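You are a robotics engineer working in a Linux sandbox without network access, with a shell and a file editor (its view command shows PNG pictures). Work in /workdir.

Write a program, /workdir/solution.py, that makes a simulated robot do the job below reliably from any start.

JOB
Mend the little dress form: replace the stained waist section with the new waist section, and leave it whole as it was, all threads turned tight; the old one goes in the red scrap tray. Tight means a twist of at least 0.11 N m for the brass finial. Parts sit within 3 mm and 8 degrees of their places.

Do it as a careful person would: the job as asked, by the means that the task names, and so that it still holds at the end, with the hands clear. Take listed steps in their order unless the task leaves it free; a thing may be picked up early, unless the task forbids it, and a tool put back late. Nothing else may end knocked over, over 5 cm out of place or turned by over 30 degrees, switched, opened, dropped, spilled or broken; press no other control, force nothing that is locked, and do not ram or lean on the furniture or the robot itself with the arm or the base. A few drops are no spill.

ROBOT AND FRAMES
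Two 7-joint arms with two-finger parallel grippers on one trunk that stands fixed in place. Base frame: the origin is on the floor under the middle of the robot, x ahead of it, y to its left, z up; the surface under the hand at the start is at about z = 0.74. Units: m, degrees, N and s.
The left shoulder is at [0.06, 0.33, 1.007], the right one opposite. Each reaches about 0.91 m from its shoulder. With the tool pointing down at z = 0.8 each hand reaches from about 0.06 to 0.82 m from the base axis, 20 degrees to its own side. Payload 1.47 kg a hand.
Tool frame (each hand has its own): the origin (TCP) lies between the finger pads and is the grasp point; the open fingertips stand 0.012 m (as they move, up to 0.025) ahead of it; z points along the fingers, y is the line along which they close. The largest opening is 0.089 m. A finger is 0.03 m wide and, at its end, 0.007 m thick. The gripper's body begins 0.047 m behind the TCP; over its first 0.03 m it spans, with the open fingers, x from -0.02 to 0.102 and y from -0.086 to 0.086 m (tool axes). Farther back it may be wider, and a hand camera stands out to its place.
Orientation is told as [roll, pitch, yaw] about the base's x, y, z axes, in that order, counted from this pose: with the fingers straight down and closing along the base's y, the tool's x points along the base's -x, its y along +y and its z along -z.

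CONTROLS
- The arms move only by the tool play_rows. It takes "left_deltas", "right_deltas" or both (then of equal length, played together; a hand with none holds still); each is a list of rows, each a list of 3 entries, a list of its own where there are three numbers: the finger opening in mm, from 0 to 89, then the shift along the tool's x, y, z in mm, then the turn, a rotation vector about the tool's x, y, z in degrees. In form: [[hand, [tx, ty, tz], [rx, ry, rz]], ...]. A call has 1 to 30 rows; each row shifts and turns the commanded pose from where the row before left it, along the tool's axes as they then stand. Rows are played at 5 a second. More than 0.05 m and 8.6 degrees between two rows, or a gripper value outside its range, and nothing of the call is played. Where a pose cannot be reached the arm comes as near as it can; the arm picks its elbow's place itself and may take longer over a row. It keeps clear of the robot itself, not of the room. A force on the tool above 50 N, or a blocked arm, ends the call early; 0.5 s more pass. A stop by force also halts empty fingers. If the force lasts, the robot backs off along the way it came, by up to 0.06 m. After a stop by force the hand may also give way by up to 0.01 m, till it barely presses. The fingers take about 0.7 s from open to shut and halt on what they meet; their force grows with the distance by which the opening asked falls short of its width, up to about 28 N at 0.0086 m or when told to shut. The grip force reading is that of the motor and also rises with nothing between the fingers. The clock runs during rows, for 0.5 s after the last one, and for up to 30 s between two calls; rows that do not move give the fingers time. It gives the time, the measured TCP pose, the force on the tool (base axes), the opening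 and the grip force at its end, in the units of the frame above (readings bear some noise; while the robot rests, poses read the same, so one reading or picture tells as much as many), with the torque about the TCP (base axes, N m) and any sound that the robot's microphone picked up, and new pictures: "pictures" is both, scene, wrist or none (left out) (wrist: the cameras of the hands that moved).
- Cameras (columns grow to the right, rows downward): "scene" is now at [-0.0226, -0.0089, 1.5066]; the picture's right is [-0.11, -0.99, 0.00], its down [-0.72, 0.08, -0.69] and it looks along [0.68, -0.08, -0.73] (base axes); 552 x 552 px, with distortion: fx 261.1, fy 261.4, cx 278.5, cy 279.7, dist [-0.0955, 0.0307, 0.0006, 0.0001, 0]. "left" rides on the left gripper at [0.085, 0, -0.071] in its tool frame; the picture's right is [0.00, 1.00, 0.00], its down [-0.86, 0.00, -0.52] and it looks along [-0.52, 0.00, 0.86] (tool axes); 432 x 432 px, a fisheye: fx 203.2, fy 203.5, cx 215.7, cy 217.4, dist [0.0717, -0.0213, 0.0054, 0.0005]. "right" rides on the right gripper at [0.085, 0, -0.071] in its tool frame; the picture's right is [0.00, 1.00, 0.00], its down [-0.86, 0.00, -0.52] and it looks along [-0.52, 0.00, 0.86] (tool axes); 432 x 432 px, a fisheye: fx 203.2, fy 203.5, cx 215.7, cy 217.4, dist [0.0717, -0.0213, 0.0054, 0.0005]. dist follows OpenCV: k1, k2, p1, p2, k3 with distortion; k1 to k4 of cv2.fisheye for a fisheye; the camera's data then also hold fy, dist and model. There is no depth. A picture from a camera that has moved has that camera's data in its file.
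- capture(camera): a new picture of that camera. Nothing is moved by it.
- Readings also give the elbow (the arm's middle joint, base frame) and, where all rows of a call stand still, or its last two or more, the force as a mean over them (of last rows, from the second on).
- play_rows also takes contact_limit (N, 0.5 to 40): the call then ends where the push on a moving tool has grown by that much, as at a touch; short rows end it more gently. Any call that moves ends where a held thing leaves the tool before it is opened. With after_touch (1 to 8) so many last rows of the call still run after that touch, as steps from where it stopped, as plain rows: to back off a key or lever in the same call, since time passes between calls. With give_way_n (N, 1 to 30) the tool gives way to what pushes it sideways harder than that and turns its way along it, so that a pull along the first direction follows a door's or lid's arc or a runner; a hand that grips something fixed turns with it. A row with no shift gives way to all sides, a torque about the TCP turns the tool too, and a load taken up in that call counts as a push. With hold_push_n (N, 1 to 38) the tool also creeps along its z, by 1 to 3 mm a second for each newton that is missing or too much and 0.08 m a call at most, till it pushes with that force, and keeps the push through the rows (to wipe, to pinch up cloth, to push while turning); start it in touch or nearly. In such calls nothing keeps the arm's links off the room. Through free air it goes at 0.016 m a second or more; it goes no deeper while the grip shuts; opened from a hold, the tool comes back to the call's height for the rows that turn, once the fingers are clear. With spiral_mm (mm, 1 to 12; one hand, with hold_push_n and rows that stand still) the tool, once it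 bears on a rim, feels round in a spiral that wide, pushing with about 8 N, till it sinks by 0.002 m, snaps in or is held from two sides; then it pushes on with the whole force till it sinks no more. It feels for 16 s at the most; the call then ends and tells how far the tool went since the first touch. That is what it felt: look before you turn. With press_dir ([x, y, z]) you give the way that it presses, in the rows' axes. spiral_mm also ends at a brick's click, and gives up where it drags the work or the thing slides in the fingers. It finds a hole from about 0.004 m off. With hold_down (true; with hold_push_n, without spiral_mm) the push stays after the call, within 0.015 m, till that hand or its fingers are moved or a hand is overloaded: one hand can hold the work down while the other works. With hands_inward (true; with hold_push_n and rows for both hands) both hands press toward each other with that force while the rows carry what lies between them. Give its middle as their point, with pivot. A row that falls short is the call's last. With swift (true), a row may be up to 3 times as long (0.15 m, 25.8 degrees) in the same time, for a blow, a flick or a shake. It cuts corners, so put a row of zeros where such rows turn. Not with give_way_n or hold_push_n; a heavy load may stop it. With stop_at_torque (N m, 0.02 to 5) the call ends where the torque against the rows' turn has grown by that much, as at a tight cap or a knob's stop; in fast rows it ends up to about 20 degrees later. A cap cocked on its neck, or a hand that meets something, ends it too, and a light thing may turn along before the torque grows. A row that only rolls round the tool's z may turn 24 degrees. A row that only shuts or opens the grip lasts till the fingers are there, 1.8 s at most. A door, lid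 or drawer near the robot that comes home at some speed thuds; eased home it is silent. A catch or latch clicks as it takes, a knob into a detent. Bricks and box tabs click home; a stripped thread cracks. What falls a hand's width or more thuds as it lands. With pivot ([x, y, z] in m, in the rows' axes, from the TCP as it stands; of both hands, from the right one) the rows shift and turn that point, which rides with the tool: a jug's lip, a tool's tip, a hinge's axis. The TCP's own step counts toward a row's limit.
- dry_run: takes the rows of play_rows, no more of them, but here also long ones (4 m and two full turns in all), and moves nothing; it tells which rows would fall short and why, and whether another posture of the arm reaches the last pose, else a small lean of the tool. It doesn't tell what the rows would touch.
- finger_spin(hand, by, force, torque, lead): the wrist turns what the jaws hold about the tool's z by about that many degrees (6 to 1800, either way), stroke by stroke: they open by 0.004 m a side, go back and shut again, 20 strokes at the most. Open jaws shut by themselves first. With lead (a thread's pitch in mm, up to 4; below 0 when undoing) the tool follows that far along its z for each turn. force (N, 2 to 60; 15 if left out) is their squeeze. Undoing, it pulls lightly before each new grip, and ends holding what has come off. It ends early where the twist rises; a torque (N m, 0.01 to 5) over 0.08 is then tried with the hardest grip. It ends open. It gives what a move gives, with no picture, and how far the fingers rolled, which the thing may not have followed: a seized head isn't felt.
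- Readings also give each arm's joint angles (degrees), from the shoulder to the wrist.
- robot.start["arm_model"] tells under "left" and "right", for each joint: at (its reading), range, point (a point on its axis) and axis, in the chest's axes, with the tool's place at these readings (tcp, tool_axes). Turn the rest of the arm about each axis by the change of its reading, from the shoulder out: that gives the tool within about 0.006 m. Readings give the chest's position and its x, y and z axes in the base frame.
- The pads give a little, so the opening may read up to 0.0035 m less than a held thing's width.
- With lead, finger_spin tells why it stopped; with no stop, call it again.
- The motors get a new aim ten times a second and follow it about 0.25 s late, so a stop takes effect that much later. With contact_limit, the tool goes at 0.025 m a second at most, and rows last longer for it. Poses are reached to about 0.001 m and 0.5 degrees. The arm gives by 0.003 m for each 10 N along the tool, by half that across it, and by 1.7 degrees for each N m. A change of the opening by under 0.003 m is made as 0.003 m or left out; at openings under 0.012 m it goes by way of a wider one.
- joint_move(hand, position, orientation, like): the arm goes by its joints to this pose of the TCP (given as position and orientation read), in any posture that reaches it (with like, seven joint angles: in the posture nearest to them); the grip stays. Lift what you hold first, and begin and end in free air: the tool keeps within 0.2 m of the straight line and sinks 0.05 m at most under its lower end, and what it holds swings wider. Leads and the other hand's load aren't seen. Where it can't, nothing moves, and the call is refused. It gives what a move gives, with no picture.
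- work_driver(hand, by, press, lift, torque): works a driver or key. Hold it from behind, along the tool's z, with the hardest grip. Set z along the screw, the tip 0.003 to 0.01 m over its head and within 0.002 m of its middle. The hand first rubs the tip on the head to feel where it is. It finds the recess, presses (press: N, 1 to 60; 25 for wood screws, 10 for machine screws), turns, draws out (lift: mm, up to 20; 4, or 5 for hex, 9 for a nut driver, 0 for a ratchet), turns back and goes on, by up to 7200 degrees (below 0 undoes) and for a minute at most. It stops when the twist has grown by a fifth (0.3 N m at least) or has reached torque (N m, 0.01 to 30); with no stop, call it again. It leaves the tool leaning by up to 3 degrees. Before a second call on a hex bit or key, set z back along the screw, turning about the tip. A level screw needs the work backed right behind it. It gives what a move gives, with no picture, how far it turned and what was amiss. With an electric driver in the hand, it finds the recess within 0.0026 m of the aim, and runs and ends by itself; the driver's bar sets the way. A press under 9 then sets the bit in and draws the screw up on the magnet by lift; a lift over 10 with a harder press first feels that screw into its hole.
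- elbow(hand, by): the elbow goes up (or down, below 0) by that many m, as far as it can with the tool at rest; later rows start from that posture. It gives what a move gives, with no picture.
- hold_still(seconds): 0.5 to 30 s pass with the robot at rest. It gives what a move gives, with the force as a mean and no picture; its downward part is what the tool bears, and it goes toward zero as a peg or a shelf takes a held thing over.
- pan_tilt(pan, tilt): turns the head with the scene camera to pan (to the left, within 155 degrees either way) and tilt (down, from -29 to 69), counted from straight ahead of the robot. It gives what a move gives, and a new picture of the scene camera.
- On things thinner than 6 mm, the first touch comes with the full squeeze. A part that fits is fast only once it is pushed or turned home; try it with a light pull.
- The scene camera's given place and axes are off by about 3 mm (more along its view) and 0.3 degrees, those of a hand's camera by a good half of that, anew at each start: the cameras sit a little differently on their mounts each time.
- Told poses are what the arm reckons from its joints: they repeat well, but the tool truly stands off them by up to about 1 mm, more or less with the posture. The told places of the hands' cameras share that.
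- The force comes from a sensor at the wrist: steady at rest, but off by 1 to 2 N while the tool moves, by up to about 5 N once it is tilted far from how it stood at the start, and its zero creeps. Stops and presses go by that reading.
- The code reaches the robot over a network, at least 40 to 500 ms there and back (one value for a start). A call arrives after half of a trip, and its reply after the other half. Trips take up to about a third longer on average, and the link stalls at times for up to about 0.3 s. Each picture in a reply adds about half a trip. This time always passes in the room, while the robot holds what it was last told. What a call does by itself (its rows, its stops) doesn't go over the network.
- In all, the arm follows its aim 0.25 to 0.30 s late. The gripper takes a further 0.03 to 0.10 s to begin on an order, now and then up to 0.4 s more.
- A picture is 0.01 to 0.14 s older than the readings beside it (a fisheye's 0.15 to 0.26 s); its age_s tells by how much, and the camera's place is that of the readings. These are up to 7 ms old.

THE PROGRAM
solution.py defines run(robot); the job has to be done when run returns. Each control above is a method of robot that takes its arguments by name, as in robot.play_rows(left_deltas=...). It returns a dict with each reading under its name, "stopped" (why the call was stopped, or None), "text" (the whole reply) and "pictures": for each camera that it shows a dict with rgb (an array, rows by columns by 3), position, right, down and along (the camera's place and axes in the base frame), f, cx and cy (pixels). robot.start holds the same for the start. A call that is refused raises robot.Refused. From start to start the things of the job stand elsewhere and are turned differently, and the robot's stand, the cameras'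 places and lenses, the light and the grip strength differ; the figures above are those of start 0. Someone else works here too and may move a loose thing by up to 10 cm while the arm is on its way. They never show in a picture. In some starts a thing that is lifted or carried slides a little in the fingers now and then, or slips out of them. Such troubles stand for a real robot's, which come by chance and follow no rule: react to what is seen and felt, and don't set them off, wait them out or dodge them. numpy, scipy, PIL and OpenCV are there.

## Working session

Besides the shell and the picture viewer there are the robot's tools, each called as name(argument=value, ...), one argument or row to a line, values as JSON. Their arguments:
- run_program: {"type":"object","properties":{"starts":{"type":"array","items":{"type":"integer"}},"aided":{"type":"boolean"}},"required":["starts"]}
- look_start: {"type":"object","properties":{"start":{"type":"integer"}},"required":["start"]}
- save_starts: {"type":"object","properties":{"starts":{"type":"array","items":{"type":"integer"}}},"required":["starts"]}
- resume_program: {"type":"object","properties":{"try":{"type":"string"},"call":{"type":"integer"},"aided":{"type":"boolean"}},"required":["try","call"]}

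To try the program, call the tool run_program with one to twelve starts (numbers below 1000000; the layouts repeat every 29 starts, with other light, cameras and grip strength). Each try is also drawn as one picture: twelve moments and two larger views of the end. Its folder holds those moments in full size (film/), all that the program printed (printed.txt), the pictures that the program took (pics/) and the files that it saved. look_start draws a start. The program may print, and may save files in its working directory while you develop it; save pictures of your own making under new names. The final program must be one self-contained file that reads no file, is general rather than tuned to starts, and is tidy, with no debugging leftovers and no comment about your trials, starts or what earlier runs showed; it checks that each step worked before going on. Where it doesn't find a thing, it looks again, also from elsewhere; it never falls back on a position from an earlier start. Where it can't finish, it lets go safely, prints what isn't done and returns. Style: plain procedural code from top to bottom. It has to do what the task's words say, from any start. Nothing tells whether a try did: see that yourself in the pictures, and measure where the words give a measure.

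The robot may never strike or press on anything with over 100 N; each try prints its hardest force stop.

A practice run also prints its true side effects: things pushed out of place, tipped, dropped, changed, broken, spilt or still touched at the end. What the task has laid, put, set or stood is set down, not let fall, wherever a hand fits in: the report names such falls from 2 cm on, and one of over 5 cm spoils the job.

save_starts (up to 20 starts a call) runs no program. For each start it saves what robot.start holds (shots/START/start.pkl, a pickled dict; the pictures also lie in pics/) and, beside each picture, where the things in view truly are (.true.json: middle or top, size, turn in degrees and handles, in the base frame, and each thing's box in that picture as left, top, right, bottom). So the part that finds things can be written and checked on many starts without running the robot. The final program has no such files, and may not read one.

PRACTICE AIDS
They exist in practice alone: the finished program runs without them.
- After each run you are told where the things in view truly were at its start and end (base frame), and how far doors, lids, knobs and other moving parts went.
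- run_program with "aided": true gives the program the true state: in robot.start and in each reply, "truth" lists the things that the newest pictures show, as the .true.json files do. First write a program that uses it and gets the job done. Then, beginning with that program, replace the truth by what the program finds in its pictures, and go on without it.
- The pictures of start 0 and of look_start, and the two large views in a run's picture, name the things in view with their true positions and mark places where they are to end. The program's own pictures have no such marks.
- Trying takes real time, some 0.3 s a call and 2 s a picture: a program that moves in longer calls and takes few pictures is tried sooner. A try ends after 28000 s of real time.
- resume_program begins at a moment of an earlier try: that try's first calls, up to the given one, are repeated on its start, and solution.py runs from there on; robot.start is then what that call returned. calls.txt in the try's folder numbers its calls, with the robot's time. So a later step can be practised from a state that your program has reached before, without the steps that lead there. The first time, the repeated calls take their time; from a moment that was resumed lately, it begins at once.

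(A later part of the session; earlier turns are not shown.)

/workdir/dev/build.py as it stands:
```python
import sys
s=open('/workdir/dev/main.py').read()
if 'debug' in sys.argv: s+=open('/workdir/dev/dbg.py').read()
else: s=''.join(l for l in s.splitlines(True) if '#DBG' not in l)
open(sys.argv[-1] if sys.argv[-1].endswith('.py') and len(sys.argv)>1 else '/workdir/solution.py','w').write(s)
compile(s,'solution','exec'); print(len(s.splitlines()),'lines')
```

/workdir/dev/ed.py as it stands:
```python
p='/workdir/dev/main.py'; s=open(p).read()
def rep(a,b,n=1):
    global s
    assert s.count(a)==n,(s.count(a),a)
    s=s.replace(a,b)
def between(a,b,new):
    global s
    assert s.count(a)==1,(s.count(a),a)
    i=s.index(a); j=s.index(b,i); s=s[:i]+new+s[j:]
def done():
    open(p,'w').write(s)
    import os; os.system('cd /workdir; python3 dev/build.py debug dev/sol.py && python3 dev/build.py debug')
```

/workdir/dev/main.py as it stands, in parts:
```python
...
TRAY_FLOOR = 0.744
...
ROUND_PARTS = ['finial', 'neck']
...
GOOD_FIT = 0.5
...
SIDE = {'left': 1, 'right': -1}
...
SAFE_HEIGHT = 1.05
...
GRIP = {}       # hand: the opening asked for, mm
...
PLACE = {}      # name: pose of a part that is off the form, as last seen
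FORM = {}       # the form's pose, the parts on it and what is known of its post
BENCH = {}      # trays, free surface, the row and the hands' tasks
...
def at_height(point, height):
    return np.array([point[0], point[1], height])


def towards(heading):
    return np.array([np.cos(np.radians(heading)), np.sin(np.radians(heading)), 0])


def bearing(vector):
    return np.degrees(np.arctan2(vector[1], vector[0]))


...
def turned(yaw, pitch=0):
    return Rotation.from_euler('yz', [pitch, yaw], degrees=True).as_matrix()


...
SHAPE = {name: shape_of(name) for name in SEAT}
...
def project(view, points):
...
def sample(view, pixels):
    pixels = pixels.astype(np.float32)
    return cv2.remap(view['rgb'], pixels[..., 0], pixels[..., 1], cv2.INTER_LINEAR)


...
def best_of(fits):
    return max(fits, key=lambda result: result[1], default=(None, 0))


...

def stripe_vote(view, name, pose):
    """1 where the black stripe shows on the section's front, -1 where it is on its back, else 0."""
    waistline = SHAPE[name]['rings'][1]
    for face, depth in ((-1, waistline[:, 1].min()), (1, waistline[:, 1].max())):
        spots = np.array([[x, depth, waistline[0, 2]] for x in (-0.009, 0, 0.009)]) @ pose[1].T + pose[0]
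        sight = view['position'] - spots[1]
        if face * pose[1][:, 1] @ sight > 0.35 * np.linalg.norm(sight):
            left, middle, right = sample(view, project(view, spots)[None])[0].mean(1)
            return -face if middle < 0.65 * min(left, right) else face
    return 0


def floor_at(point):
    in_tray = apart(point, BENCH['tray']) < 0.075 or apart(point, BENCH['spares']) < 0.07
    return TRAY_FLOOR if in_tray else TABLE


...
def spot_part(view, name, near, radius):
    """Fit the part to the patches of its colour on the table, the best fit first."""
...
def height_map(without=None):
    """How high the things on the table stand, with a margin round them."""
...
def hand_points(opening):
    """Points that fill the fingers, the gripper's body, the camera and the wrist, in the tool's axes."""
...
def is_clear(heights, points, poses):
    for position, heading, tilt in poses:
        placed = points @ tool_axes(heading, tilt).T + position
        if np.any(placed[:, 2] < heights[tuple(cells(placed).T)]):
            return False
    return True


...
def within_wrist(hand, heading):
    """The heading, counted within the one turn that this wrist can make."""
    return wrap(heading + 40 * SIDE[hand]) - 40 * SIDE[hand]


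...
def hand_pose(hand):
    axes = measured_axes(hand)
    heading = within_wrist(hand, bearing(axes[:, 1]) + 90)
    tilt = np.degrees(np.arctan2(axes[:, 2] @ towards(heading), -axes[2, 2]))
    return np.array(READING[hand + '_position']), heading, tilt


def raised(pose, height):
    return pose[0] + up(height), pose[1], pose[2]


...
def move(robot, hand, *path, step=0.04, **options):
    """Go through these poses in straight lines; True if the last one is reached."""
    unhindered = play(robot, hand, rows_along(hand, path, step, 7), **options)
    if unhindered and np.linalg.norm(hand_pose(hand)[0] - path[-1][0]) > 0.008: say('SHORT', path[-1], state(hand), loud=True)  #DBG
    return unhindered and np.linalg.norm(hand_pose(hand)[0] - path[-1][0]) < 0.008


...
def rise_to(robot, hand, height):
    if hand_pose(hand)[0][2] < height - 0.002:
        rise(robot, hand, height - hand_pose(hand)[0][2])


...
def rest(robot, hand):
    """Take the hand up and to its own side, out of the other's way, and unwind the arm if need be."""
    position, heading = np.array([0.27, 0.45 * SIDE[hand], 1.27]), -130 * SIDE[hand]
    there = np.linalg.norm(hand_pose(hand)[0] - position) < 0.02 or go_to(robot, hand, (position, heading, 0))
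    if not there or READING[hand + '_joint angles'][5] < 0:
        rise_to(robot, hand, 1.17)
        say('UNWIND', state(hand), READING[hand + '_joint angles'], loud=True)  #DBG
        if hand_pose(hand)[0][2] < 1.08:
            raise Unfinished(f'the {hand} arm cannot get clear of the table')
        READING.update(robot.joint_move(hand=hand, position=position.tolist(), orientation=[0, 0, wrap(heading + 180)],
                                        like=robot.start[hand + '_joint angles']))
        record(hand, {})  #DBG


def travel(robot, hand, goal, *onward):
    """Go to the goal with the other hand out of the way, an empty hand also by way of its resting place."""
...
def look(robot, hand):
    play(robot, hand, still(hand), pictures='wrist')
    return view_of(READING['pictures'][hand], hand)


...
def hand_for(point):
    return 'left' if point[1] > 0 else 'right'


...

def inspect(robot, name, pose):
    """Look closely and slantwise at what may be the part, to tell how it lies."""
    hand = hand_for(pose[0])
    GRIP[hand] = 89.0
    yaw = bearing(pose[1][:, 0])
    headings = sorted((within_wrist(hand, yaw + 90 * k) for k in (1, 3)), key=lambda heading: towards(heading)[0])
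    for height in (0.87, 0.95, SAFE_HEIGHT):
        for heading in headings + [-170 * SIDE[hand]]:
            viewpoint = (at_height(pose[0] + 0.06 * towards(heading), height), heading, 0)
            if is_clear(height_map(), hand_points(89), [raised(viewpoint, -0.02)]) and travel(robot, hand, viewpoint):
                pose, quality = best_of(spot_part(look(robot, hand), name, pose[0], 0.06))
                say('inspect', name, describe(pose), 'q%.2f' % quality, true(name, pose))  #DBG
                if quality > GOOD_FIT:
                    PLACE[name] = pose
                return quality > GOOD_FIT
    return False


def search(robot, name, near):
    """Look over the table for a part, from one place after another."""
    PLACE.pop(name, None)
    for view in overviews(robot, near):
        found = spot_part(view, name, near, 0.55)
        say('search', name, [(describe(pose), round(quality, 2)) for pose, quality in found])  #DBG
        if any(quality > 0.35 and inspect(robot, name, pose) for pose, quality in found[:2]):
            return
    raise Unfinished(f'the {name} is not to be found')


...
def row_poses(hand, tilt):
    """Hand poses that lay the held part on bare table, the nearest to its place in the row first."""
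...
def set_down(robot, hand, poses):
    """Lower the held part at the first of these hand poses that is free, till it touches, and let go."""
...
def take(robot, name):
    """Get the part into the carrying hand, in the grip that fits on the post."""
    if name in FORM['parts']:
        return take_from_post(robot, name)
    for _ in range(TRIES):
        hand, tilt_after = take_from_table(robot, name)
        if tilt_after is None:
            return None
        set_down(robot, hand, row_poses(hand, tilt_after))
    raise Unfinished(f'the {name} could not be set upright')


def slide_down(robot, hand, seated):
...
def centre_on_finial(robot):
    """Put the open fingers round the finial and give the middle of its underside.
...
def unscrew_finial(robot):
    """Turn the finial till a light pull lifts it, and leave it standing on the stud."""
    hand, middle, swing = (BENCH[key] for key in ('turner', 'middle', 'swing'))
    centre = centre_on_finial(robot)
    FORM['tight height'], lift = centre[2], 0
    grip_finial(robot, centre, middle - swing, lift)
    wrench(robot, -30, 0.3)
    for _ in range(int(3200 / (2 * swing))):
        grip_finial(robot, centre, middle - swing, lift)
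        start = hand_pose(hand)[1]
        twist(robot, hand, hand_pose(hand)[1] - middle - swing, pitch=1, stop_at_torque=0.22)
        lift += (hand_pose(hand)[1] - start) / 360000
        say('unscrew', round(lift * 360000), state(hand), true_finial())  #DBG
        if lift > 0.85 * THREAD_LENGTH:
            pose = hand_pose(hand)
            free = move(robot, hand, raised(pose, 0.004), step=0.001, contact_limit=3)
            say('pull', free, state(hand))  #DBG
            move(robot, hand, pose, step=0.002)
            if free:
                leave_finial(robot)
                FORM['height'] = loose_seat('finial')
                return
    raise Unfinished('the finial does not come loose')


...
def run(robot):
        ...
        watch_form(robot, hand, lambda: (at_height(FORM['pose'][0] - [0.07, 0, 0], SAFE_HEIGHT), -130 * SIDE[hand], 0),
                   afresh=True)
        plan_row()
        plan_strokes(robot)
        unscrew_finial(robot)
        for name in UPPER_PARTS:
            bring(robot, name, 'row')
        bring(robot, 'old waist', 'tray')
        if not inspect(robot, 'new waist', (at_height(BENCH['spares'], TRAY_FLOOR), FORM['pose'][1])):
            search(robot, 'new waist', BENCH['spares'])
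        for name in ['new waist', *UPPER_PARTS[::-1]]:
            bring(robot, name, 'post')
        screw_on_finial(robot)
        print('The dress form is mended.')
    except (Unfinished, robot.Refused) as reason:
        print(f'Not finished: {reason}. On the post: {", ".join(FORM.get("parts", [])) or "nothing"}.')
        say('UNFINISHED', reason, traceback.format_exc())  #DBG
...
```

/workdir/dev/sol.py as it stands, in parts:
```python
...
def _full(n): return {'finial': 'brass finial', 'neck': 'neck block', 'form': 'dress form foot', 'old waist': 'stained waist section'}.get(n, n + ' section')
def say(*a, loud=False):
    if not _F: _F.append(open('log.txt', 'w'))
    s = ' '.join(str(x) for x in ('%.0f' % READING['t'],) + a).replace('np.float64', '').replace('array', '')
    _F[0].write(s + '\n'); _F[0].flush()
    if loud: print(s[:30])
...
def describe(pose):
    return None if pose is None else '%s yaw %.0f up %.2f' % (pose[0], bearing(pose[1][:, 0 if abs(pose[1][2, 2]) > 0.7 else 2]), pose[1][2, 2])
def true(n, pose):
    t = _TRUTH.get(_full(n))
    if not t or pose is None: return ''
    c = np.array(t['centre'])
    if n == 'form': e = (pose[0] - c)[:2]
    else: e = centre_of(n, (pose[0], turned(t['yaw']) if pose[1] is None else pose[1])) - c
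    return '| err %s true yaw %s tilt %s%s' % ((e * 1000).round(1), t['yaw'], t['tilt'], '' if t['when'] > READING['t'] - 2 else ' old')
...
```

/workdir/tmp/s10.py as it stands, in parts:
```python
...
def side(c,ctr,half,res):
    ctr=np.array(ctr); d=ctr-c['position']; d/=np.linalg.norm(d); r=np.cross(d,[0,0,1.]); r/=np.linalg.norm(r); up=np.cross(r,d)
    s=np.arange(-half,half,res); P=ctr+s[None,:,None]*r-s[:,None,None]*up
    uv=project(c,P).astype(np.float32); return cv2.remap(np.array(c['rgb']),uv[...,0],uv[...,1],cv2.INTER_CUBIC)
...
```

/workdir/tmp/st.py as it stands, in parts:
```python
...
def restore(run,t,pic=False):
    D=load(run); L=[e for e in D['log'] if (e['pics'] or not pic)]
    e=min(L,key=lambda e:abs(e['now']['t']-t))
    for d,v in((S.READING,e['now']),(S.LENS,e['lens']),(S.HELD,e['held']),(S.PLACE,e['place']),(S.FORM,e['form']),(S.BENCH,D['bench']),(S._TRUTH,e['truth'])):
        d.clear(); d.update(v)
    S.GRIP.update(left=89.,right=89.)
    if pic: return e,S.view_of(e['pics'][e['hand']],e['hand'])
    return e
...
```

```bash
cd /workdir/dev; cat > e5.py <<'E'
from ed import *
between('def stripe_vote(', 'def floor_at(', '''def stripe_vote(view, name, pose):
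    """Only a section's front has a black stripe: 1 if the side in view agrees, -1 if not, 0 if neither shows."""
    waistline = SHAPE[name]['rings'][1]
    for face, depth in ((-1, waistline[:, 1].min()), (1, waistline[:, 1].max())):
        spots = np.array([[x, depth, waistline[0, 2]] for x in np.linspace(-0.01, 0.01, 9)]) @ pose[1].T + pose[0]
        sight = view['position'] - spots[4]
        if face * pose[1][:, 1] @ sight > 0.4 * np.linalg.norm(sight):
            shade = sample(view, project(view, spots)[None])[0].mean(1)
            return -face if shade[3:6].min() < 0.65 * min(shade[0], shade[-1]) else face
    return 0


''')
between('def inspect(', 'def search(', '''def look_at_front(robot, pose):
    """A close, slanting picture of a part on the table: of its front if there is room, else of another side."""
    hand = hand_for(pose[0])
    GRIP[hand] = 89.0
    front = bearing(-pose[1][:, 1])
    for heading in (front, front + 180, front + 25, front - 25, -170 * SIDE[hand], -90 * SIDE[hand]):
        for height, distance in ((0.87, 0.06), (0.95, 0.11), (SAFE_HEIGHT, 0.17)):
            viewpoint = at_height(pose[0] + distance * towards(heading), height), within_wrist(hand, heading), 0
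            if is_clear(height_map(), hand_points(89), [raised(viewpoint, -0.02)]) and travel(robot, hand, viewpoint):
                return look(robot, hand)
    return None


def inspect(robot, name, pose):
    """Look whether the part lies about here, and look again till its stripe tells which way round."""
    PLACE.pop(name, None)
    for _ in range(3):
        view = look_at_front(robot, pose)
        pose, quality = best_of(spot_part(view, name, pose[0], 0.06) if view else ())
        say('inspect', name, describe(pose), 'q%.2f' % quality, pose and stripe_vote(view, name, pose), true(name, pose))  #DBG
        if quality < GOOD_FIT:
            break
        PLACE[name] = pose
        if name in ROUND_PARTS or stripe_vote(view, name, pose) > 0:
            break
    return name in PLACE


''')
rep('''        set_down(robot, hand, row_poses(hand, tilt_after))
''','''        set_down(robot, hand, row_poses(hand, tilt_after))
        if name not in ROUND_PARTS and not inspect(robot, name, PLACE[name]):
            raise Lost
''')
rep("(at_height(BENCH['spares'], TRAY_FLOOR), FORM['pose'][1])", "(at_height(BENCH['spares'], TRAY_FLOOR), turned(-90))")
rep('''        rise_to(robot, hand, 1.17)
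        say('UNWIND\'''','''        rise_to(robot, hand, 1.17)
        if hand_pose(hand)[0][2] < 1.12:
            move(robot, hand, (position, *hand_pose(hand)[1:]))
        say('UNWIND\'''')
rep('''    hand, middle, swing = (BENCH[key] for key in ('turner', 'middle', 'swing'))
    centre = centre_on_finial(robot)
    lift = centre[2]''','''    hand, middle, swing = (BENCH[key] for key in ('turner', 'middle', 'swing'))
    rest(robot, hand)
    centre = centre_on_finial(robot)
    lift = centre[2]''')
done()
E
python3 e5.py; cd ../tmp; cat > sv2.py <<'E'
from st import *
import glob,os
S.say=lambda *a,**k:None
for run in sorted(glob.glob('/workdir/runs/023*')):
    run=os.path.basename(run)
    for l in [l for l in open(f'/workdir/runs/{run}/log.txt') if ' inspect ' in l]:
        t=float(l.split()[0]); name=l.split(' inspect ')[1].split(' [')[0]
        if name in S.ROUND_PARTS or 'None' in l: continue
        e,v=restore(run,t,True)
        tr=e['truth'][S._full(name)]
        pose,q=S.best_of(S.spot_part(v,name,np.array(tr['centre']),0.06))
        print(run,name,S.describe(pose),round(q,2),S.stripe_vote(v,name,pose),tr['yaw'])
E
python3 sv2.py; grep -n -B2 -A3 -E "SHORT|UNWIND" /workdir/runs/023_start{3,13,14}/log.txt | cut -c1-250 | head -50
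```

```text
1315 lines
1315 lines
023_start10 new waist [0.6302 0.3117 0.7422] yaw -100 up 1.00 0.89 1 -100.0
023_start10 chest [0.3702 0.1914 0.7368] yaw -89 up 1.00 0.94 1 -89.0
023_start10 shoulder [0.365  0.3011 0.7392] yaw -90 up 1.00 0.87 1 -90.0
023_start13 new waist [0.5369 0.3518 0.7426] yaw -106 up 1.00 0.89 1 -106.0
023_start14 new waist [0.5384 0.2823 0.7432] yaw -84 up 1.00 0.91 1 -83.0
023_start16 new waist [0.5358 0.2699 0.7455] yaw -86 up 1.00 0.81 1 -86.0
023_start16 chest [ 0.3897 -0.088   0.739 ] yaw -90 up 1.00 0.88 1 -90.0
023_start17 new waist [0.5303 0.3638 0.7425] yaw -90 up 1.00 0.89 1 -91.0
023_start18 new waist [0.5953 0.345  0.7457] yaw 95 up 1.00 0.79 0 -86.0
023_start19 new waist [0.6537 0.3397 0.742 ] yaw -58 up 1.00 0.9 0 -58.0
023_start3 new waist [0.6229 0.2637 0.7422] yaw -85 up 1.00 0.86 1 -86.0
023_start6 new waist [0.5454 0.3499 0.7442] yaw -87 up 1.00 0.87 1 -87.0
023_start7 new waist [0.5294 0.2591 0.7452] yaw -84 up 1.00 0.88 1 -84.0
023_start8 new waist [0.5721 0.2041 0.7418] yaw -103 up 1.00 0.9 1 -102.0
023_start9 new waist [0.6499 0.3458 0.743 ] yaw -100 up 1.00 0.87 1 -100.0
/workdir/runs/023_start3/log.txt-53-264 form [0.4995 0.0877 0.795 ] -72.8 q0.71 | err [-0.5 -0.3] true yaw -73.0 tilt 0
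/workdir/runs/023_start3/log.txt-54-264 bias [ 0.9 -0.9  0. ]
/workdir/runs/023_start3/log.txt:55:270 SHORT (([ 0.3492, -0.1096,  0.7599]), (-90.55838442572326), 60) l[ 0.3502 -0.1093  0.7727] -91/60 F[0.6, -0.8, -1.3] M[-0.06, 0.03, -0.09] g55.1
/workdir/runs/023_start3/log.txt-56-270 down chest 4.8 l[ 0.3502 -0.1093  0.7727] -91/60 F[0.6, -0.8, -1.3] M[-0.06, 0.03, -0.09] g55.1
/workdir/runs/023_start3/log.txt-57-275 follow chest [ 0.3528 -0.1191  0.74  ] yaw -91 up 1.00 q0.91 | err [ 0.1 -1.1 -0. ] true yaw -91.0 tilt 0
/workdir/runs/023_start3/log.txt-58-275 lens [-0.9531  1.3701  2.4895]
--
/workdir/runs/023_start3/log.txt-182-712 form [0.5005 0.0884 0.795 ] -73.0 q0.64 | err [ 0.5 -0.6] true yaw -73.0 tilt 0
/workdir/runs/023_start3/log.txt-183-712 on post finial {0.975: (0.74), 0.981: (0.33)}
/workdir/runs/023_start3/log.txt:184:715 UNWIND l[0.3623 0.1839 1.1699] -73/60 F[1.1, -0.4, -0.8] M[-0.06, 0.02, -0.12] g59.5 [10.3, -17.1, -21.5, 121.9, -123.9, -75.1, 79.9]
/workdir/runs/023_start3/log.txt-185-728 form [0.4997 0.088  0.795 ] -72.4 q0.61 | err [-0.3 -1. ] true yaw -73.0 tilt 0
/workdir/runs/023_start3/log.txt-186-733 finial [0.5022 0.0874 0.9762] q0.76 | err [ 2.2 -1.6  1.2] true yaw -46.0 tilt 0
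/workdir/runs/023_start3/log.txt-187-737 finial [0.4977 0.088  0.9753] q0.80 | err [-2.3 -1.   0.3] true yaw -46.0 tilt 0
--
/workdir/runs/023_start13/log.txt-84-363 down old waist 3.7 l[ 0.525  -0.0104  0.7742] -15/60 F[-1.4, 1.0, -0.6] M[-0.14, -0.23, -0.14] g46.0
/workdir/runs/023_start13/log.txt-85-367 follow old waist [ 0.5332 -0.0123  0.7456] yaw -15 up 1.00 q0.90 | err [1.3 0.1 1.6] true yaw -15.0 tilt 0
/workdir/runs/023_start13/log.txt:86:376 SHORT (([0.4727, 0.3406, 0.87  ]), (-175.7551482634451), 0) l[0.4738 0.3359 1.0507] -174/0 F[-0.1, 0.2, 0.2] M[-0.04, -0.03, -0.01] g88.8
/workdir/runs/023_start13/log.txt-87-384 inspect new waist [0.5369 0.3518 0.7426] yaw -106 up 1.00 q0.89 | err [-0.9 -0.3 -1.4] true yaw -106.0 tilt 0
/workdir/runs/023_start13/log.txt-88-384 ---- new waist post
/workdir/runs/023_start13/log.txt-89-394 take new waist left (([0.5371, 0.3517, 0.7685]), (74.49666900105444), 0) 0
--
/workdir/runs/023_start13/log.txt-212-910    TEXT stopped in row 5 (left hand): the torque grew by the amount asked; the commanded pose is now the measured one []
/workdir/runs/023_start13/log.txt-213-910 wrench 36 0.14 l[0.5    0.1549 0.9993] -4/0 F[-0.7, 2.3, -0.1] M[-0.04, -0.05, -0.08] g27.2 | [0.499, 0.154, 0.992] -57.0 form [0.499, 0.154] -86.0
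/workdir/runs/023_start13/log.txt:214:915 SHORT (([0.5001, 0.1551, 1.17  ]), (-3.4000000000000057), (0.5)) l[0.4995 0.1546 1.0769] -3/1 F[-0.1, 0.0, 0.0] M[0.0, -0.03, -0.01] g60.4
/workdir/runs/023_start13/log.txt:215:915 UNWIND l[0.4995 0.1546 1.0769] -3/1 F[-0.1, 0.0, 0.0] M[0.0, -0.03, -0.01] g60.4 [27.3, 36.1, -12.8, 48.8, -172.7, -95.3, -165.8]
/workdir/runs/023_start13/log.txt-216-915 UNFINISHED the left arm cannot get clear of the table Traceback (most recent call last):
/workdir/runs/023_start13/log.txt-217-  File "solution.py", line 1255, in run
/workdir/runs/023_start13/log.txt-218-    screw_on_finial(robot)
--
/workdir/runs/023_start13/log.txt-233-<run_path>.Unfinished: the left arm cannot get clear of the table
/workdir/runs/023_start13/log.txt-234-
/workdir/runs/023_start13/log.txt:235:917 SHORT (([0.4995, 0.1545, 1.17  ]), (-3.4000000000000057), (0.5)) l[0.4984 0.1557 1.08  ] -3/1 F[-0.4, 0.2, -0.1] M[-0.04, -0.05, -0.01] g70.4
/workdir/runs/023_start13/log.txt:236:917 UNWIND l[0.4984 0.1557 1.08  ] -3/1 F[-0.4, 0.2, -0.1] M[-0.04, -0.05, -0.01] g70.4 [27.6, 35.2, -12.9, 49.7, -173.0, -94.8, -165.8]
/workdir/runs/023_start13/log.txt-237-924 END
--
/workdir/runs/023_start14/log.txt-85-347 down old waist 0.5 l[ 0.5424 -0.0603  0.7709] -30/60 F[0.1, -1.0, 1.3] M[0.09, 0.06, 0.1] g46.8
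/workdir/runs/023_start14/log.txt-86-351 follow old waist [ 0.5501 -0.0646  0.7455] yaw -29 up 1.00 q0.89 | err [ 1.3 -1.3  1.5] true yaw -29.0 tilt 0
/workdir/runs/023_start14/log.txt:87:355 UNWIND l[ 0.5437 -0.0603  1.1702] -30/60 F[0.2, -1.0, 0.6] M[0.1, 0.07, 0.09] g88.8 [172.7, -47.9, -78.4, 87.9, 79.9, -69.5, -115.2]
/workdir/runs/023_start14/log.txt-88-364 inspect new waist [0.5384 0.2823 0.7432] yaw -84 up 1.00 q0.91 | err [-1.3 -0.7 -0.8] true yaw -83.0 tilt 0
/workdir/runs/023_start14/log.txt-89-364 ---- new waist post
/workdir/runs/023_start14/log.txt-90-374 take new waist left (([0.5387, 0.2823, 0.7691]), (96.09598644372284), 0) 0
```

run_program(
  starts=[20,21,22,23,24,25,26,27,28,13,18,19],
  aided=true,
)

```text
start 20: the program ran to its end; ended at 829 s after 492 calls; force stops 0; side effects: none; picture: runs/024_start20/film.png
truly, at the start (base frame, m): dress form foot middle [0.677, 0.121, 0.86], turned -53.0 degrees; seat section middle [0.679, 0.122, 0.806], turned -53.0 degrees; hip section middle [0.679, 0.122, 0.828], turned -53.0 degrees; new waist section middle [0.661, 0.308, 0.755], turned -82.0 degrees; rib section middle [0.675, 0.119, 0.872], turned -53.0 degrees; bust section middle [0.674, 0.118, 0.894], turned -53.0 degrees; chest section middle [0.675, 0.119, 0.916], turned -53.0 degrees; shoulder section middle [0.678, 0.121, 0.938], turned -53.0 degrees; neck block middle [0.678, 0.121, 0.959], turned -53.0 degrees; brass finial middle [0.677, 0.121, 0.986], turned -53.0 degrees; stained waist section middle [0.678, 0.121, 0.85], turned -53.0 degrees; red scrap tray top [0.601, -0.064, 0.744], turned -85.0 degrees
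truly, at the end (base frame, m): dress form foot middle [0.678, 0.119, 0.86], turned -56.0 degrees; seat section middle [0.68, 0.12, 0.806], turned -56.0 degrees; hip section middle [0.68, 0.12, 0.828], turned -56.0 degrees; new waist section middle [0.678, 0.12, 0.85], turned -56.0 degrees; rib section middle [0.676, 0.118, 0.872], turned -55.0 degrees; bust section middle [0.675, 0.116, 0.894], turned -54.0 degrees; chest section middle [0.675, 0.117, 0.916], turned -55.0 degrees; shoulder section middle [0.679, 0.119, 0.938], turned -56.0 degrees; neck block middle [0.679, 0.12, 0.959], turned -55.0 degrees; brass finial middle [0.678, 0.119, 0.986], turned -46.0 degrees; stained waist section middle [0.599, -0.062, 0.755], turned -31.0 degrees; red scrap tray top [0.601, -0.064, 0.744], turned -85.0 degrees
The dress form is mended.

start 21: the program ran to its end; ended at 879 s after 505 calls; force stops 0; side effects: none; picture: runs/024_start21/film.png
truly, at the start (base frame, m): dress form foot middle [0.515, 0.076, 0.86], turned -74.0 degrees; seat section middle [0.517, 0.077, 0.806], turned -74.0 degrees; hip section middle [0.517, 0.077, 0.828], turned -74.0 degrees; new waist section middle [0.533, 0.246, 0.755], turned -92.0 degrees; rib section middle [0.512, 0.075, 0.872], turned -74.0 degrees; bust section middle [0.51, 0.075, 0.894], turned -74.0 degrees; chest section middle [0.511, 0.075, 0.916], turned -74.0 degrees; shoulder section middle [0.515, 0.076, 0.938], turned -74.0 degrees; neck block middle [0.515, 0.076, 0.959], turned -74.0 degrees; brass finial middle [0.515, 0.076, 0.986], turned -74.0 degrees; stained waist section middle [0.515, 0.076, 0.85], turned -74.0 degrees; red scrap tray top [0.484, -0.113, 0.744],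 turned -77.0 degrees
truly, at the end (base frame, m): dress form foot middle [0.514, 0.077, 0.86], turned -73.0 degrees; seat section middle [0.517, 0.077, 0.806], turned -73.0 degrees; hip section middle [0.517, 0.077, 0.828], turned -73.0 degrees; new waist section middle [0.514, 0.077, 0.85], turned -73.0 degrees; rib section middle [0.512, 0.076, 0.872], turned -73.0 degrees; bust section middle [0.51, 0.076, 0.894], turned -72.0 degrees; chest section middle [0.511, 0.075, 0.916], turned -73.0 degrees; shoulder section middle [0.515, 0.077, 0.938], turned -72.0 degrees; neck block middle [0.515, 0.077, 0.959], turned -74.0 degrees; brass finial middle [0.514, 0.077, 0.986], turned -68.0 degrees; stained waist section middle [0.483, -0.111, 0.755], turned -15.0 degrees; red scrap tray top [0.484, -0.113, 0.744], turned -77.0 degrees
The dress form is mended.

start 22: the program ran to its end; ended at 892 s after 499 calls; force stops 0; side effects: none; picture: runs/024_start22/film.png
truly, at the start (base frame, m): dress form foot middle [0.587, 0.051, 0.86], turned -86.0 degrees; seat section middle [0.589, 0.051, 0.806], turned -86.0 degrees; hip section middle [0.589, 0.051, 0.828], turned -86.0 degrees; new waist section middle [0.57, 0.219, 0.755], turned -65.0 degrees; rib section middle [0.584, 0.05, 0.872], turned -86.0 degrees; bust section middle [0.582, 0.05, 0.894], turned -86.0 degrees; chest section middle [0.583, 0.05, 0.916], turned -86.0 degrees; shoulder section middle [0.587, 0.051, 0.938], turned -86.0 degrees; neck block middle [0.587, 0.051, 0.959], turned -86.0 degrees; brass finial middle [0.587, 0.051, 0.986], turned -86.0 degrees; stained waist section middle [0.587, 0.051, 0.85], turned -86.0 degrees; red scrap tray top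 [0.55, -0.115, 0.744], turned -90.0 degrees
truly, at the end (base frame, m): dress form foot middle [0.586, 0.051, 0.86], turned -84.0 degrees; seat section middle [0.588, 0.051, 0.806], turned -84.0 degrees; hip section middle [0.588, 0.051, 0.828], turned -84.0 degrees; new waist section middle [0.587, 0.051, 0.85], turned -84.0 degrees; rib section middle [0.584, 0.051, 0.872], turned -84.0 degrees; bust section middle [0.582, 0.051, 0.894], turned -84.0 degrees; chest section middle [0.583, 0.051, 0.916], turned -83.0 degrees; shoulder section middle [0.587, 0.051, 0.938], turned -84.0 degrees; neck block middle [0.587, 0.052, 0.959], turned -83.0 degrees; brass finial middle [0.586, 0.051, 0.986], turned -69.0 degrees; stained waist section middle [0.548, -0.113, 0.755], turned -31.0 degrees; red scrap tray top [0.55, -0.115, 0.744], turned -90.0 degrees
The dress form is mended.

start 23: the program ran to its end; ended at 857 s after 488 calls; force stops 0; side effects: none; picture: runs/024_start23/film.png
truly, at the start (base frame, m): dress form foot middle [0.476, -0.019, 0.86], turned -63.0 degrees; seat section middle [0.478, -0.018, 0.806], turned -63.0 degrees; hip section middle [0.478, -0.018, 0.828], turned -63.0 degrees; new waist section middle [0.529, 0.159, 0.755], turned -92.0 degrees; rib section middle [0.474, -0.02, 0.872], turned -63.0 degrees; bust section middle [0.472, -0.021, 0.894], turned -63.0 degrees; chest section middle [0.473, -0.021, 0.916], turned -63.0 degrees; shoulder section middle [0.477, -0.019, 0.938], turned -63.0 degrees; neck block middle [0.477, -0.019, 0.959], turned -63.0 degrees; brass finial middle [0.476, -0.019, 0.986], turned -63.0 degrees; stained waist section middle [0.477, -0.019, 0.85], turned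 -63.0 degrees; red scrap tray top [0.513, -0.206, 0.744], turned -96.0 degrees
truly, at the end (base frame, m): dress form foot middle [0.477, -0.022, 0.86], turned -70.0 degrees; seat section middle [0.479, -0.021, 0.806], turned -70.0 degrees; hip section middle [0.479, -0.021, 0.828], turned -70.0 degrees; new waist section middle [0.477, -0.022, 0.85], turned -69.0 degrees; rib section middle [0.474, -0.022, 0.872], turned -70.0 degrees; bust section middle [0.472, -0.023, 0.894], turned -70.0 degrees; chest section middle [0.473, -0.023, 0.916], turned -70.0 degrees; shoulder section middle [0.477, -0.021, 0.938], turned -70.0 degrees; neck block middle [0.477, -0.021, 0.959], turned -71.0 degrees; brass finial middle [0.477, -0.022, 0.986], turned -60.0 degrees; stained waist section middle [0.515, -0.204, 0.755], turned -30.0 degrees; red scrap tray top [0.514, -0.206, 0.744], turned -96.0 degrees
The dress form is mended.

start 24: the program ran to its end; ended at 1034 s after 538 calls; force stops 0; side effects: none; picture: runs/024_start24/film.png
truly, at the start (base frame, m): dress form foot middle [0.6, 0.116, 0.86], turned -112.0 degrees; seat section middle [0.603, 0.115, 0.806], turned -112.0 degrees; hip section middle [0.602, 0.115, 0.828], turned -112.0 degrees; new waist section middle [0.659, 0.31, 0.755], turned -94.0 degrees; rib section middle [0.598, 0.117, 0.872], turned -112.0 degrees; bust section middle [0.596, 0.117, 0.894], turned -112.0 degrees; chest section middle [0.597, 0.117, 0.916], turned -112.0 degrees; shoulder section middle [0.601, 0.115, 0.938], turned -112.0 degrees; neck block middle [0.6, 0.116, 0.959], turned -112.0 degrees; brass finial middle [0.6, 0.116, 0.986], turned -112.0 degrees; stained waist section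 middle [0.601, 0.116, 0.85], turned -112.0 degrees; red scrap tray top [0.662, -0.062, 0.744], turned -89.0 degrees
truly, at the end (base frame, m): dress form foot middle [0.602, 0.115, 0.86], turned -114.0 degrees; seat section middle [0.604, 0.114, 0.806], turned -114.0 degrees; hip section middle [0.604, 0.115, 0.828], turned -113.0 degrees; new waist section middle [0.602, 0.115, 0.85], turned -113.0 degrees; rib section middle [0.599, 0.117, 0.872], turned -116.0 degrees; bust section middle [0.598, 0.117, 0.894], turned -114.0 degrees; chest section middle [0.599, 0.117, 0.916], turned -113.0 degrees; shoulder section middle [0.603, 0.115, 0.938], turned -113.0 degrees; neck block middle [0.602, 0.115, 0.959], turned -114.0 degrees; brass finial middle [0.602, 0.115, 0.986], turned -105.0 degrees; stained waist section middle [0.66, -0.062, 0.755], turned -139.0 degrees; red scrap tray top [0.663, -0.061, 0.744], turned -89.0 degrees
756 RECOVER finial [0.3664 0.4
The dress form is mended.

start 25: the program ran to its end; ended at 792 s after 483 calls; force stops 0; side effects: none; picture: runs/024_start25/film.png
truly, at the start (base frame, m): dress form foot middle [0.615, -0.043, 0.86], turned -85.0 degrees; seat section middle [0.617, -0.043, 0.806], turned -85.0 degrees; hip section middle [0.617, -0.043, 0.828], turned -85.0 degrees; new waist section middle [0.548, 0.131, 0.755], turned -112.0 degrees; rib section middle [0.612, -0.043, 0.872], turned -85.0 degrees; bust section middle [0.61, -0.043, 0.894], turned -85.0 degrees; chest section middle [0.611, -0.043, 0.916], turned -85.0 degrees; shoulder section middle [0.615, -0.043, 0.938], turned -85.0 degrees; neck block middle [0.615, -0.043, 0.959], turned -85.0 degrees; brass finial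 middle [0.615, -0.043, 0.986], turned -85.0 degrees; stained waist section middle [0.615, -0.043, 0.85], turned -85.0 degrees; red scrap tray top [0.536, -0.205, 0.744], turned -89.0 degrees; green spares tray middle [0.547, 0.131, 0.746], turned -112.0 degrees
truly, at the end (base frame, m): dress form foot middle [0.614, -0.043, 0.86], turned -83.0 degrees; seat section middle [0.616, -0.043, 0.806], turned -84.0 degrees; hip section middle [0.616, -0.043, 0.828], turned -84.0 degrees; new waist section middle [0.614, -0.043, 0.85], turned -84.0 degrees; rib section middle [0.611, -0.044, 0.872], turned -85.0 degrees; bust section middle [0.609, -0.044, 0.894], turned -85.0 degrees; chest section middle [0.61, -0.043, 0.916], turned -84.0 degrees; shoulder section middle [0.614, -0.043, 0.938], turned -85.0 degrees; neck block middle [0.613, -0.044, 0.959], turned -83.0 degrees; brass finial middle [0.614, -0.043, 0.986], turned -74.0 degrees; stained waist section middle [0.538, -0.204, 0.755], turned -30.0 degrees; red scrap tray top [0.536, -0.205, 0.744], turned -89.0 degrees
The dress form is mended.

start 26: the program ran to its end; ended at 889 s after 544 calls; force stops 0; side effects: none; picture: runs/024_start26/film.png
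truly, at the start (base frame, m): dress form foot middle [0.604, 0.017, 0.86], turned -97.0 degrees; seat section middle [0.607, 0.016, 0.806], turned -97.0 degrees; hip section middle [0.607, 0.016, 0.828], turned -97.0 degrees; new waist section middle [0.578, 0.176, 0.755], turned -91.0 degrees; rib section middle [0.602, 0.017, 0.872], turned -97.0 degrees; bust section middle [0.6, 0.017, 0.894], turned -97.0 degrees; chest section middle [0.601, 0.017, 0.916], turned -97.0 degrees; shoulder section middle [0.605, 0.017, 0.938], turned -97.0 degrees; neck block middle [0.604, 0.017, 0.959], turned -97.0 degrees; brass finial middle [0.604, 0.017, 0.986], turned -97.0 degrees; stained waist section middle [0.605, 0.017, 0.85], turned -97.0 degrees; red scrap tray top [0.488, -0.147, 0.744], turned -85.0 degrees; red scrap tray middle [0.488, -0.147, 0.752], turned -85.0 degrees
truly, at the end (base frame, m): dress form foot middle [0.604, 0.016, 0.86], turned -97.0 degrees; seat section middle [0.607, 0.016, 0.806], turned -97.0 degrees; hip section middle [0.607, 0.016, 0.828], turned -97.0 degrees; new waist section middle [0.604, 0.015, 0.85], turned -97.0 degrees; rib section middle [0.601, 0.016, 0.872], turned -96.0 degrees; bust section middle [0.599, 0.016, 0.894], turned -96.0 degrees; chest section middle [0.6, 0.016, 0.916], turned -96.0 degrees; shoulder section middle [0.605, 0.016, 0.938], turned -96.0 degrees; neck block middle [0.604, 0.016, 0.959], turned -94.0 degrees; brass finial middle [0.604, 0.016, 0.986], turned -83.0 degrees; stained waist section middle [0.486, -0.147, 0.755], turned -139.0 degrees; red scrap tray top [0.489, -0.147, 0.744], turned -85.0 degrees
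The dress form is mended.

start 27: the program ran to its end; ended at 853 s after 493 calls; force stops 0; side effects: none; picture: runs/024_start27/film.png
truly, at the start (base frame, m): dress form foot middle [0.61, 0.105, 0.86], turned -78.0 degrees; seat section middle [0.612, 0.106, 0.806], turned -78.0 degrees; hip section middle [0.612, 0.105, 0.828], turned -78.0 degrees; new waist section middle [0.614, 0.302, 0.755], turned -94.0 degrees; rib section middle [0.607, 0.104, 0.872], turned -78.0 degrees; bust section middle [0.605, 0.104, 0.894], turned -78.0 degrees; chest section middle [0.606, 0.104, 0.916], turned -78.0 degrees; shoulder section middle [0.611, 0.105, 0.938], turned -78.0 degrees; neck block middle [0.61, 0.105, 0.959], turned -78.0 degrees; brass finial middle [0.61, 0.105, 0.986], turned -78.0 degrees; stained waist section middle [0.61, 0.105, 0.85], turned -78.0 degrees; red scrap tray top [0.619, -0.064, 0.744], turned -90.0 degrees
truly, at the end (base frame, m): dress form foot middle [0.611, 0.105, 0.86], turned -80.0 degrees; seat section middle [0.613, 0.106, 0.806], turned -79.0 degrees; hip section middle [0.613, 0.106, 0.828], turned -79.0 degrees; new waist section middle [0.611, 0.106, 0.85], turned -80.0 degrees; rib section middle [0.608, 0.105, 0.872], turned -80.0 degrees; bust section middle [0.606, 0.105, 0.894], turned -80.0 degrees; chest section middle [0.607, 0.105, 0.916], turned -80.0 degrees; shoulder section middle [0.611, 0.106, 0.938], turned -80.0 degrees; neck block middle [0.611, 0.106, 0.959], turned -79.0 degrees; brass finial middle [0.611, 0.105, 0.986], turned -67.0 degrees; stained waist section middle [0.619, -0.064, 0.755], turned -15.0 degrees; red scrap tray top [0.62, -0.064, 0.744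], turned -90.0 degrees
The dress form is mended.

start 28: the program ran to its end; ended at 840 s after 553 calls; force stops 0; side effects: none; picture: runs/024_start28/film.png
truly, at the start (base frame, m): dress form foot middle [0.576, 0.02, 0.86], turned -98.0 degrees; seat section middle [0.578, 0.02, 0.806], turned -98.0 degrees; hip section middle [0.578, 0.02, 0.828], turned -98.0 degrees; new waist section middle [0.602, 0.198, 0.755], turned -101.0 degrees; rib section middle [0.573, 0.021, 0.872], turned -98.0 degrees; bust section middle [0.571, 0.021, 0.894], turned -98.0 degrees; chest section middle [0.572, 0.021, 0.916], turned -98.0 degrees; shoulder section middle [0.576, 0.02, 0.938], turned -98.0 degrees; neck block middle [0.576, 0.02, 0.959], turned -98.0 degrees; brass finial middle [0.576, 0.02, 0.986], turned -98.0 degrees; stained waist section middle [0.576, 0.02, 0.85], turned -98.0 degrees; red scrap tray top [0.541, -0.151, 0.744], turned -87.0 degrees
truly, at the end (base frame, m): dress form foot middle [0.576, 0.019, 0.86], turned -100.0 degrees; seat section middle [0.578, 0.019, 0.806], turned -100.0 degrees; hip section middle [0.578, 0.019, 0.828], turned -100.0 degrees; new waist section middle [0.576, 0.019, 0.85], turned -100.0 degrees; rib section middle [0.573, 0.02, 0.872], turned -99.0 degrees; bust section middle [0.571, 0.02, 0.894], turned -100.0 degrees; chest section middle [0.572, 0.02, 0.916], turned -100.0 degrees; shoulder section middle [0.577, 0.019, 0.938], turned -100.0 degrees; neck block middle [0.576, 0.019, 0.959], turned -98.0 degrees; brass finial middle [0.576, 0.019, 0.986], turned -82.0 degrees; stained waist section middle [0.539, -0.151, 0.755], turned -124.0 degrees; red scrap tray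 top [0.542, -0.15, 0.744], turned -87.0 degrees
The dress form is mended.

start 13: the program ran to its end; ended at 922 s after 496 calls; force stops 0; side effects: none; picture: runs/024_start13/film.png
truly, at the start (base frame, m): dress form foot middle [0.499, 0.154, 0.86], turned -87.0 degrees; seat section middle [0.502, 0.154, 0.806], turned -87.0 degrees; hip section middle [0.502, 0.154, 0.828], turned -87.0 degrees; new waist section middle [0.538, 0.352, 0.755], turned -106.0 degrees; rib section middle [0.497, 0.153, 0.872], turned -87.0 degrees; bust section middle [0.495, 0.153, 0.894], turned -87.0 degrees; chest section middle [0.496, 0.153, 0.916], turned -87.0 degrees; shoulder section middle [0.5, 0.153, 0.938], turned -87.0 degrees; neck block middle [0.499, 0.153, 0.959], turned -87.0 degrees; brass finial middle [0.499, 0.154, 0.986], turned -87.0 degrees; stained waist section middle [0.5, 0.154, 0.85], turned -87.0 degrees; red scrap tray top [0.534, -0.012, 0.744], turned -89.0 degrees
truly, at the end (base frame, m): dress form foot middle [0.499, 0.156, 0.86], turned -85.0 degrees; seat section middle [0.502, 0.156, 0.806], turned -86.0 degrees; hip section middle [0.501, 0.156, 0.828], turned -85.0 degrees; new waist section middle [0.5, 0.156, 0.85], turned -85.0 degrees; rib section middle [0.496, 0.156, 0.872], turned -85.0 degrees; bust section middle [0.494, 0.156, 0.894], turned -85.0 degrees; chest section middle [0.496, 0.155, 0.916], turned -85.0 degrees; shoulder section middle [0.499, 0.156, 0.938], turned -85.0 degrees; neck block middle [0.499, 0.156, 0.959], turned -99.0 degrees; brass finial middle [0.499, 0.156, 0.986], turned -74.0 degrees; stained waist section middle [0.532, -0.013, 0.755], turned -14.0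 degrees; red scrap tray top [0.534, -0.012, 0.744], turned -89.0 degrees
390 SHORT (([0.4725, 0.345 , 0
The dress form is mended.

start 18: the program ran to its end; ended at 907 s after 508 calls; force stops 0; side effects: none; picture: runs/024_start18/film.png
truly, at the start (base frame, m): dress form foot middle [0.62, 0.17, 0.86], turned -129.0 degrees; seat section middle [0.622, 0.168, 0.806], turned -129.0 degrees; hip section middle [0.622, 0.168, 0.828], turned -129.0 degrees; new waist section middle [0.593, 0.346, 0.755], turned -86.0 degrees; rib section middle [0.618, 0.171, 0.872], turned -129.0 degrees; bust section middle [0.617, 0.173, 0.894], turned -129.0 degrees; chest section middle [0.617, 0.172, 0.916], turned -129.0 degrees; shoulder section middle [0.621, 0.169, 0.938], turned -129.0 degrees; neck block middle [0.62, 0.17, 0.959], turned -129.0 degrees; brass finial middle [0.62, 0.17, 0.986], turned -129.0 degrees; stained waist section middle [0.621, 0.17, 0.85], turned -129.0 degrees; red scrap tray top [0.584, -0.012, 0.744], turned -92.0 degrees
truly, at the end (base frame, m): dress form foot middle [0.621, 0.17, 0.86], turned -130.0 degrees; seat section middle [0.623, 0.168, 0.806], turned -130.0 degrees; hip section middle [0.623, 0.168, 0.828], turned -130.0 degrees; new waist section middle [0.621, 0.17, 0.85], turned -130.0 degrees; rib section middle [0.618, 0.172, 0.872], turned -129.0 degrees; bust section middle [0.617, 0.173, 0.894], turned -129.0 degrees; chest section middle [0.618, 0.172, 0.916], turned -130.0 degrees; shoulder section middle [0.621, 0.17, 0.938], turned -129.0 degrees; neck block middle [0.621, 0.17, 0.959], turned -129.0 degrees; brass finial middle [0.621, 0.17, 0.986], turned -128.0 degrees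; stained waist section middle [0.581, -0.009, 0.755], turned -123.0 degrees; red scrap tray top [0.585, -0.011, 0.744], turned -92.0 degrees
The dress form is mended.

start 19: the program ran to its end; ended at 851 s after 520 calls; force stops 0; side effects: none; picture: runs/024_start19/film.png
truly, at the start (base frame, m): dress form foot middle [0.661, 0.148, 0.86], turned -103.0 degrees; seat section middle [0.663, 0.147, 0.806], turned -103.0 degrees; hip section middle [0.663, 0.147, 0.828], turned -103.0 degrees; new waist section middle [0.652, 0.34, 0.755], turned -58.0 degrees; rib section middle [0.658, 0.148, 0.872], turned -103.0 degrees; bust section middle [0.657, 0.149, 0.894], turned -103.0 degrees; chest section middle [0.658, 0.149, 0.916], turned -103.0 degrees; shoulder section middle [0.662, 0.148, 0.938], turned -103.0 degrees; neck block middle [0.661, 0.148, 0.959], turned -103.0 degrees; brass finial middle [0.661, 0.148, 0.986], turned -103.0 degrees; stained waist section middle [0.661, 0.148, 0.85], turned -103.0 degrees; red scrap tray top [0.65, -0.015, 0.744], turned -90.0 degrees
truly, at the end (base frame, m): dress form foot middle [0.661, 0.148, 0.86], turned -103.0 degrees; seat section middle [0.664, 0.148, 0.806], turned -103.0 degrees; hip section middle [0.664, 0.148, 0.828], turned -103.0 degrees; new waist section middle [0.662, 0.148, 0.85], turned -103.0 degrees; rib section middle [0.658, 0.148, 0.872], turned -103.0 degrees; bust section middle [0.656, 0.149, 0.894], turned -103.0 degrees; chest section middle [0.657, 0.149, 0.916], turned -103.0 degrees; shoulder section middle [0.661, 0.148, 0.938], turned -103.0 degrees; neck block middle [0.662, 0.148, 0.959], turned -102.0 degrees; brass finial middle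 [0.661, 0.148, 0.986], turned -91.0 degrees; stained waist section middle [0.645, -0.017, 0.755], turned -93.0 degrees; red scrap tray top [0.65, -0.015, 0.744], turned -90.0 degrees
The dress form is mended.
```

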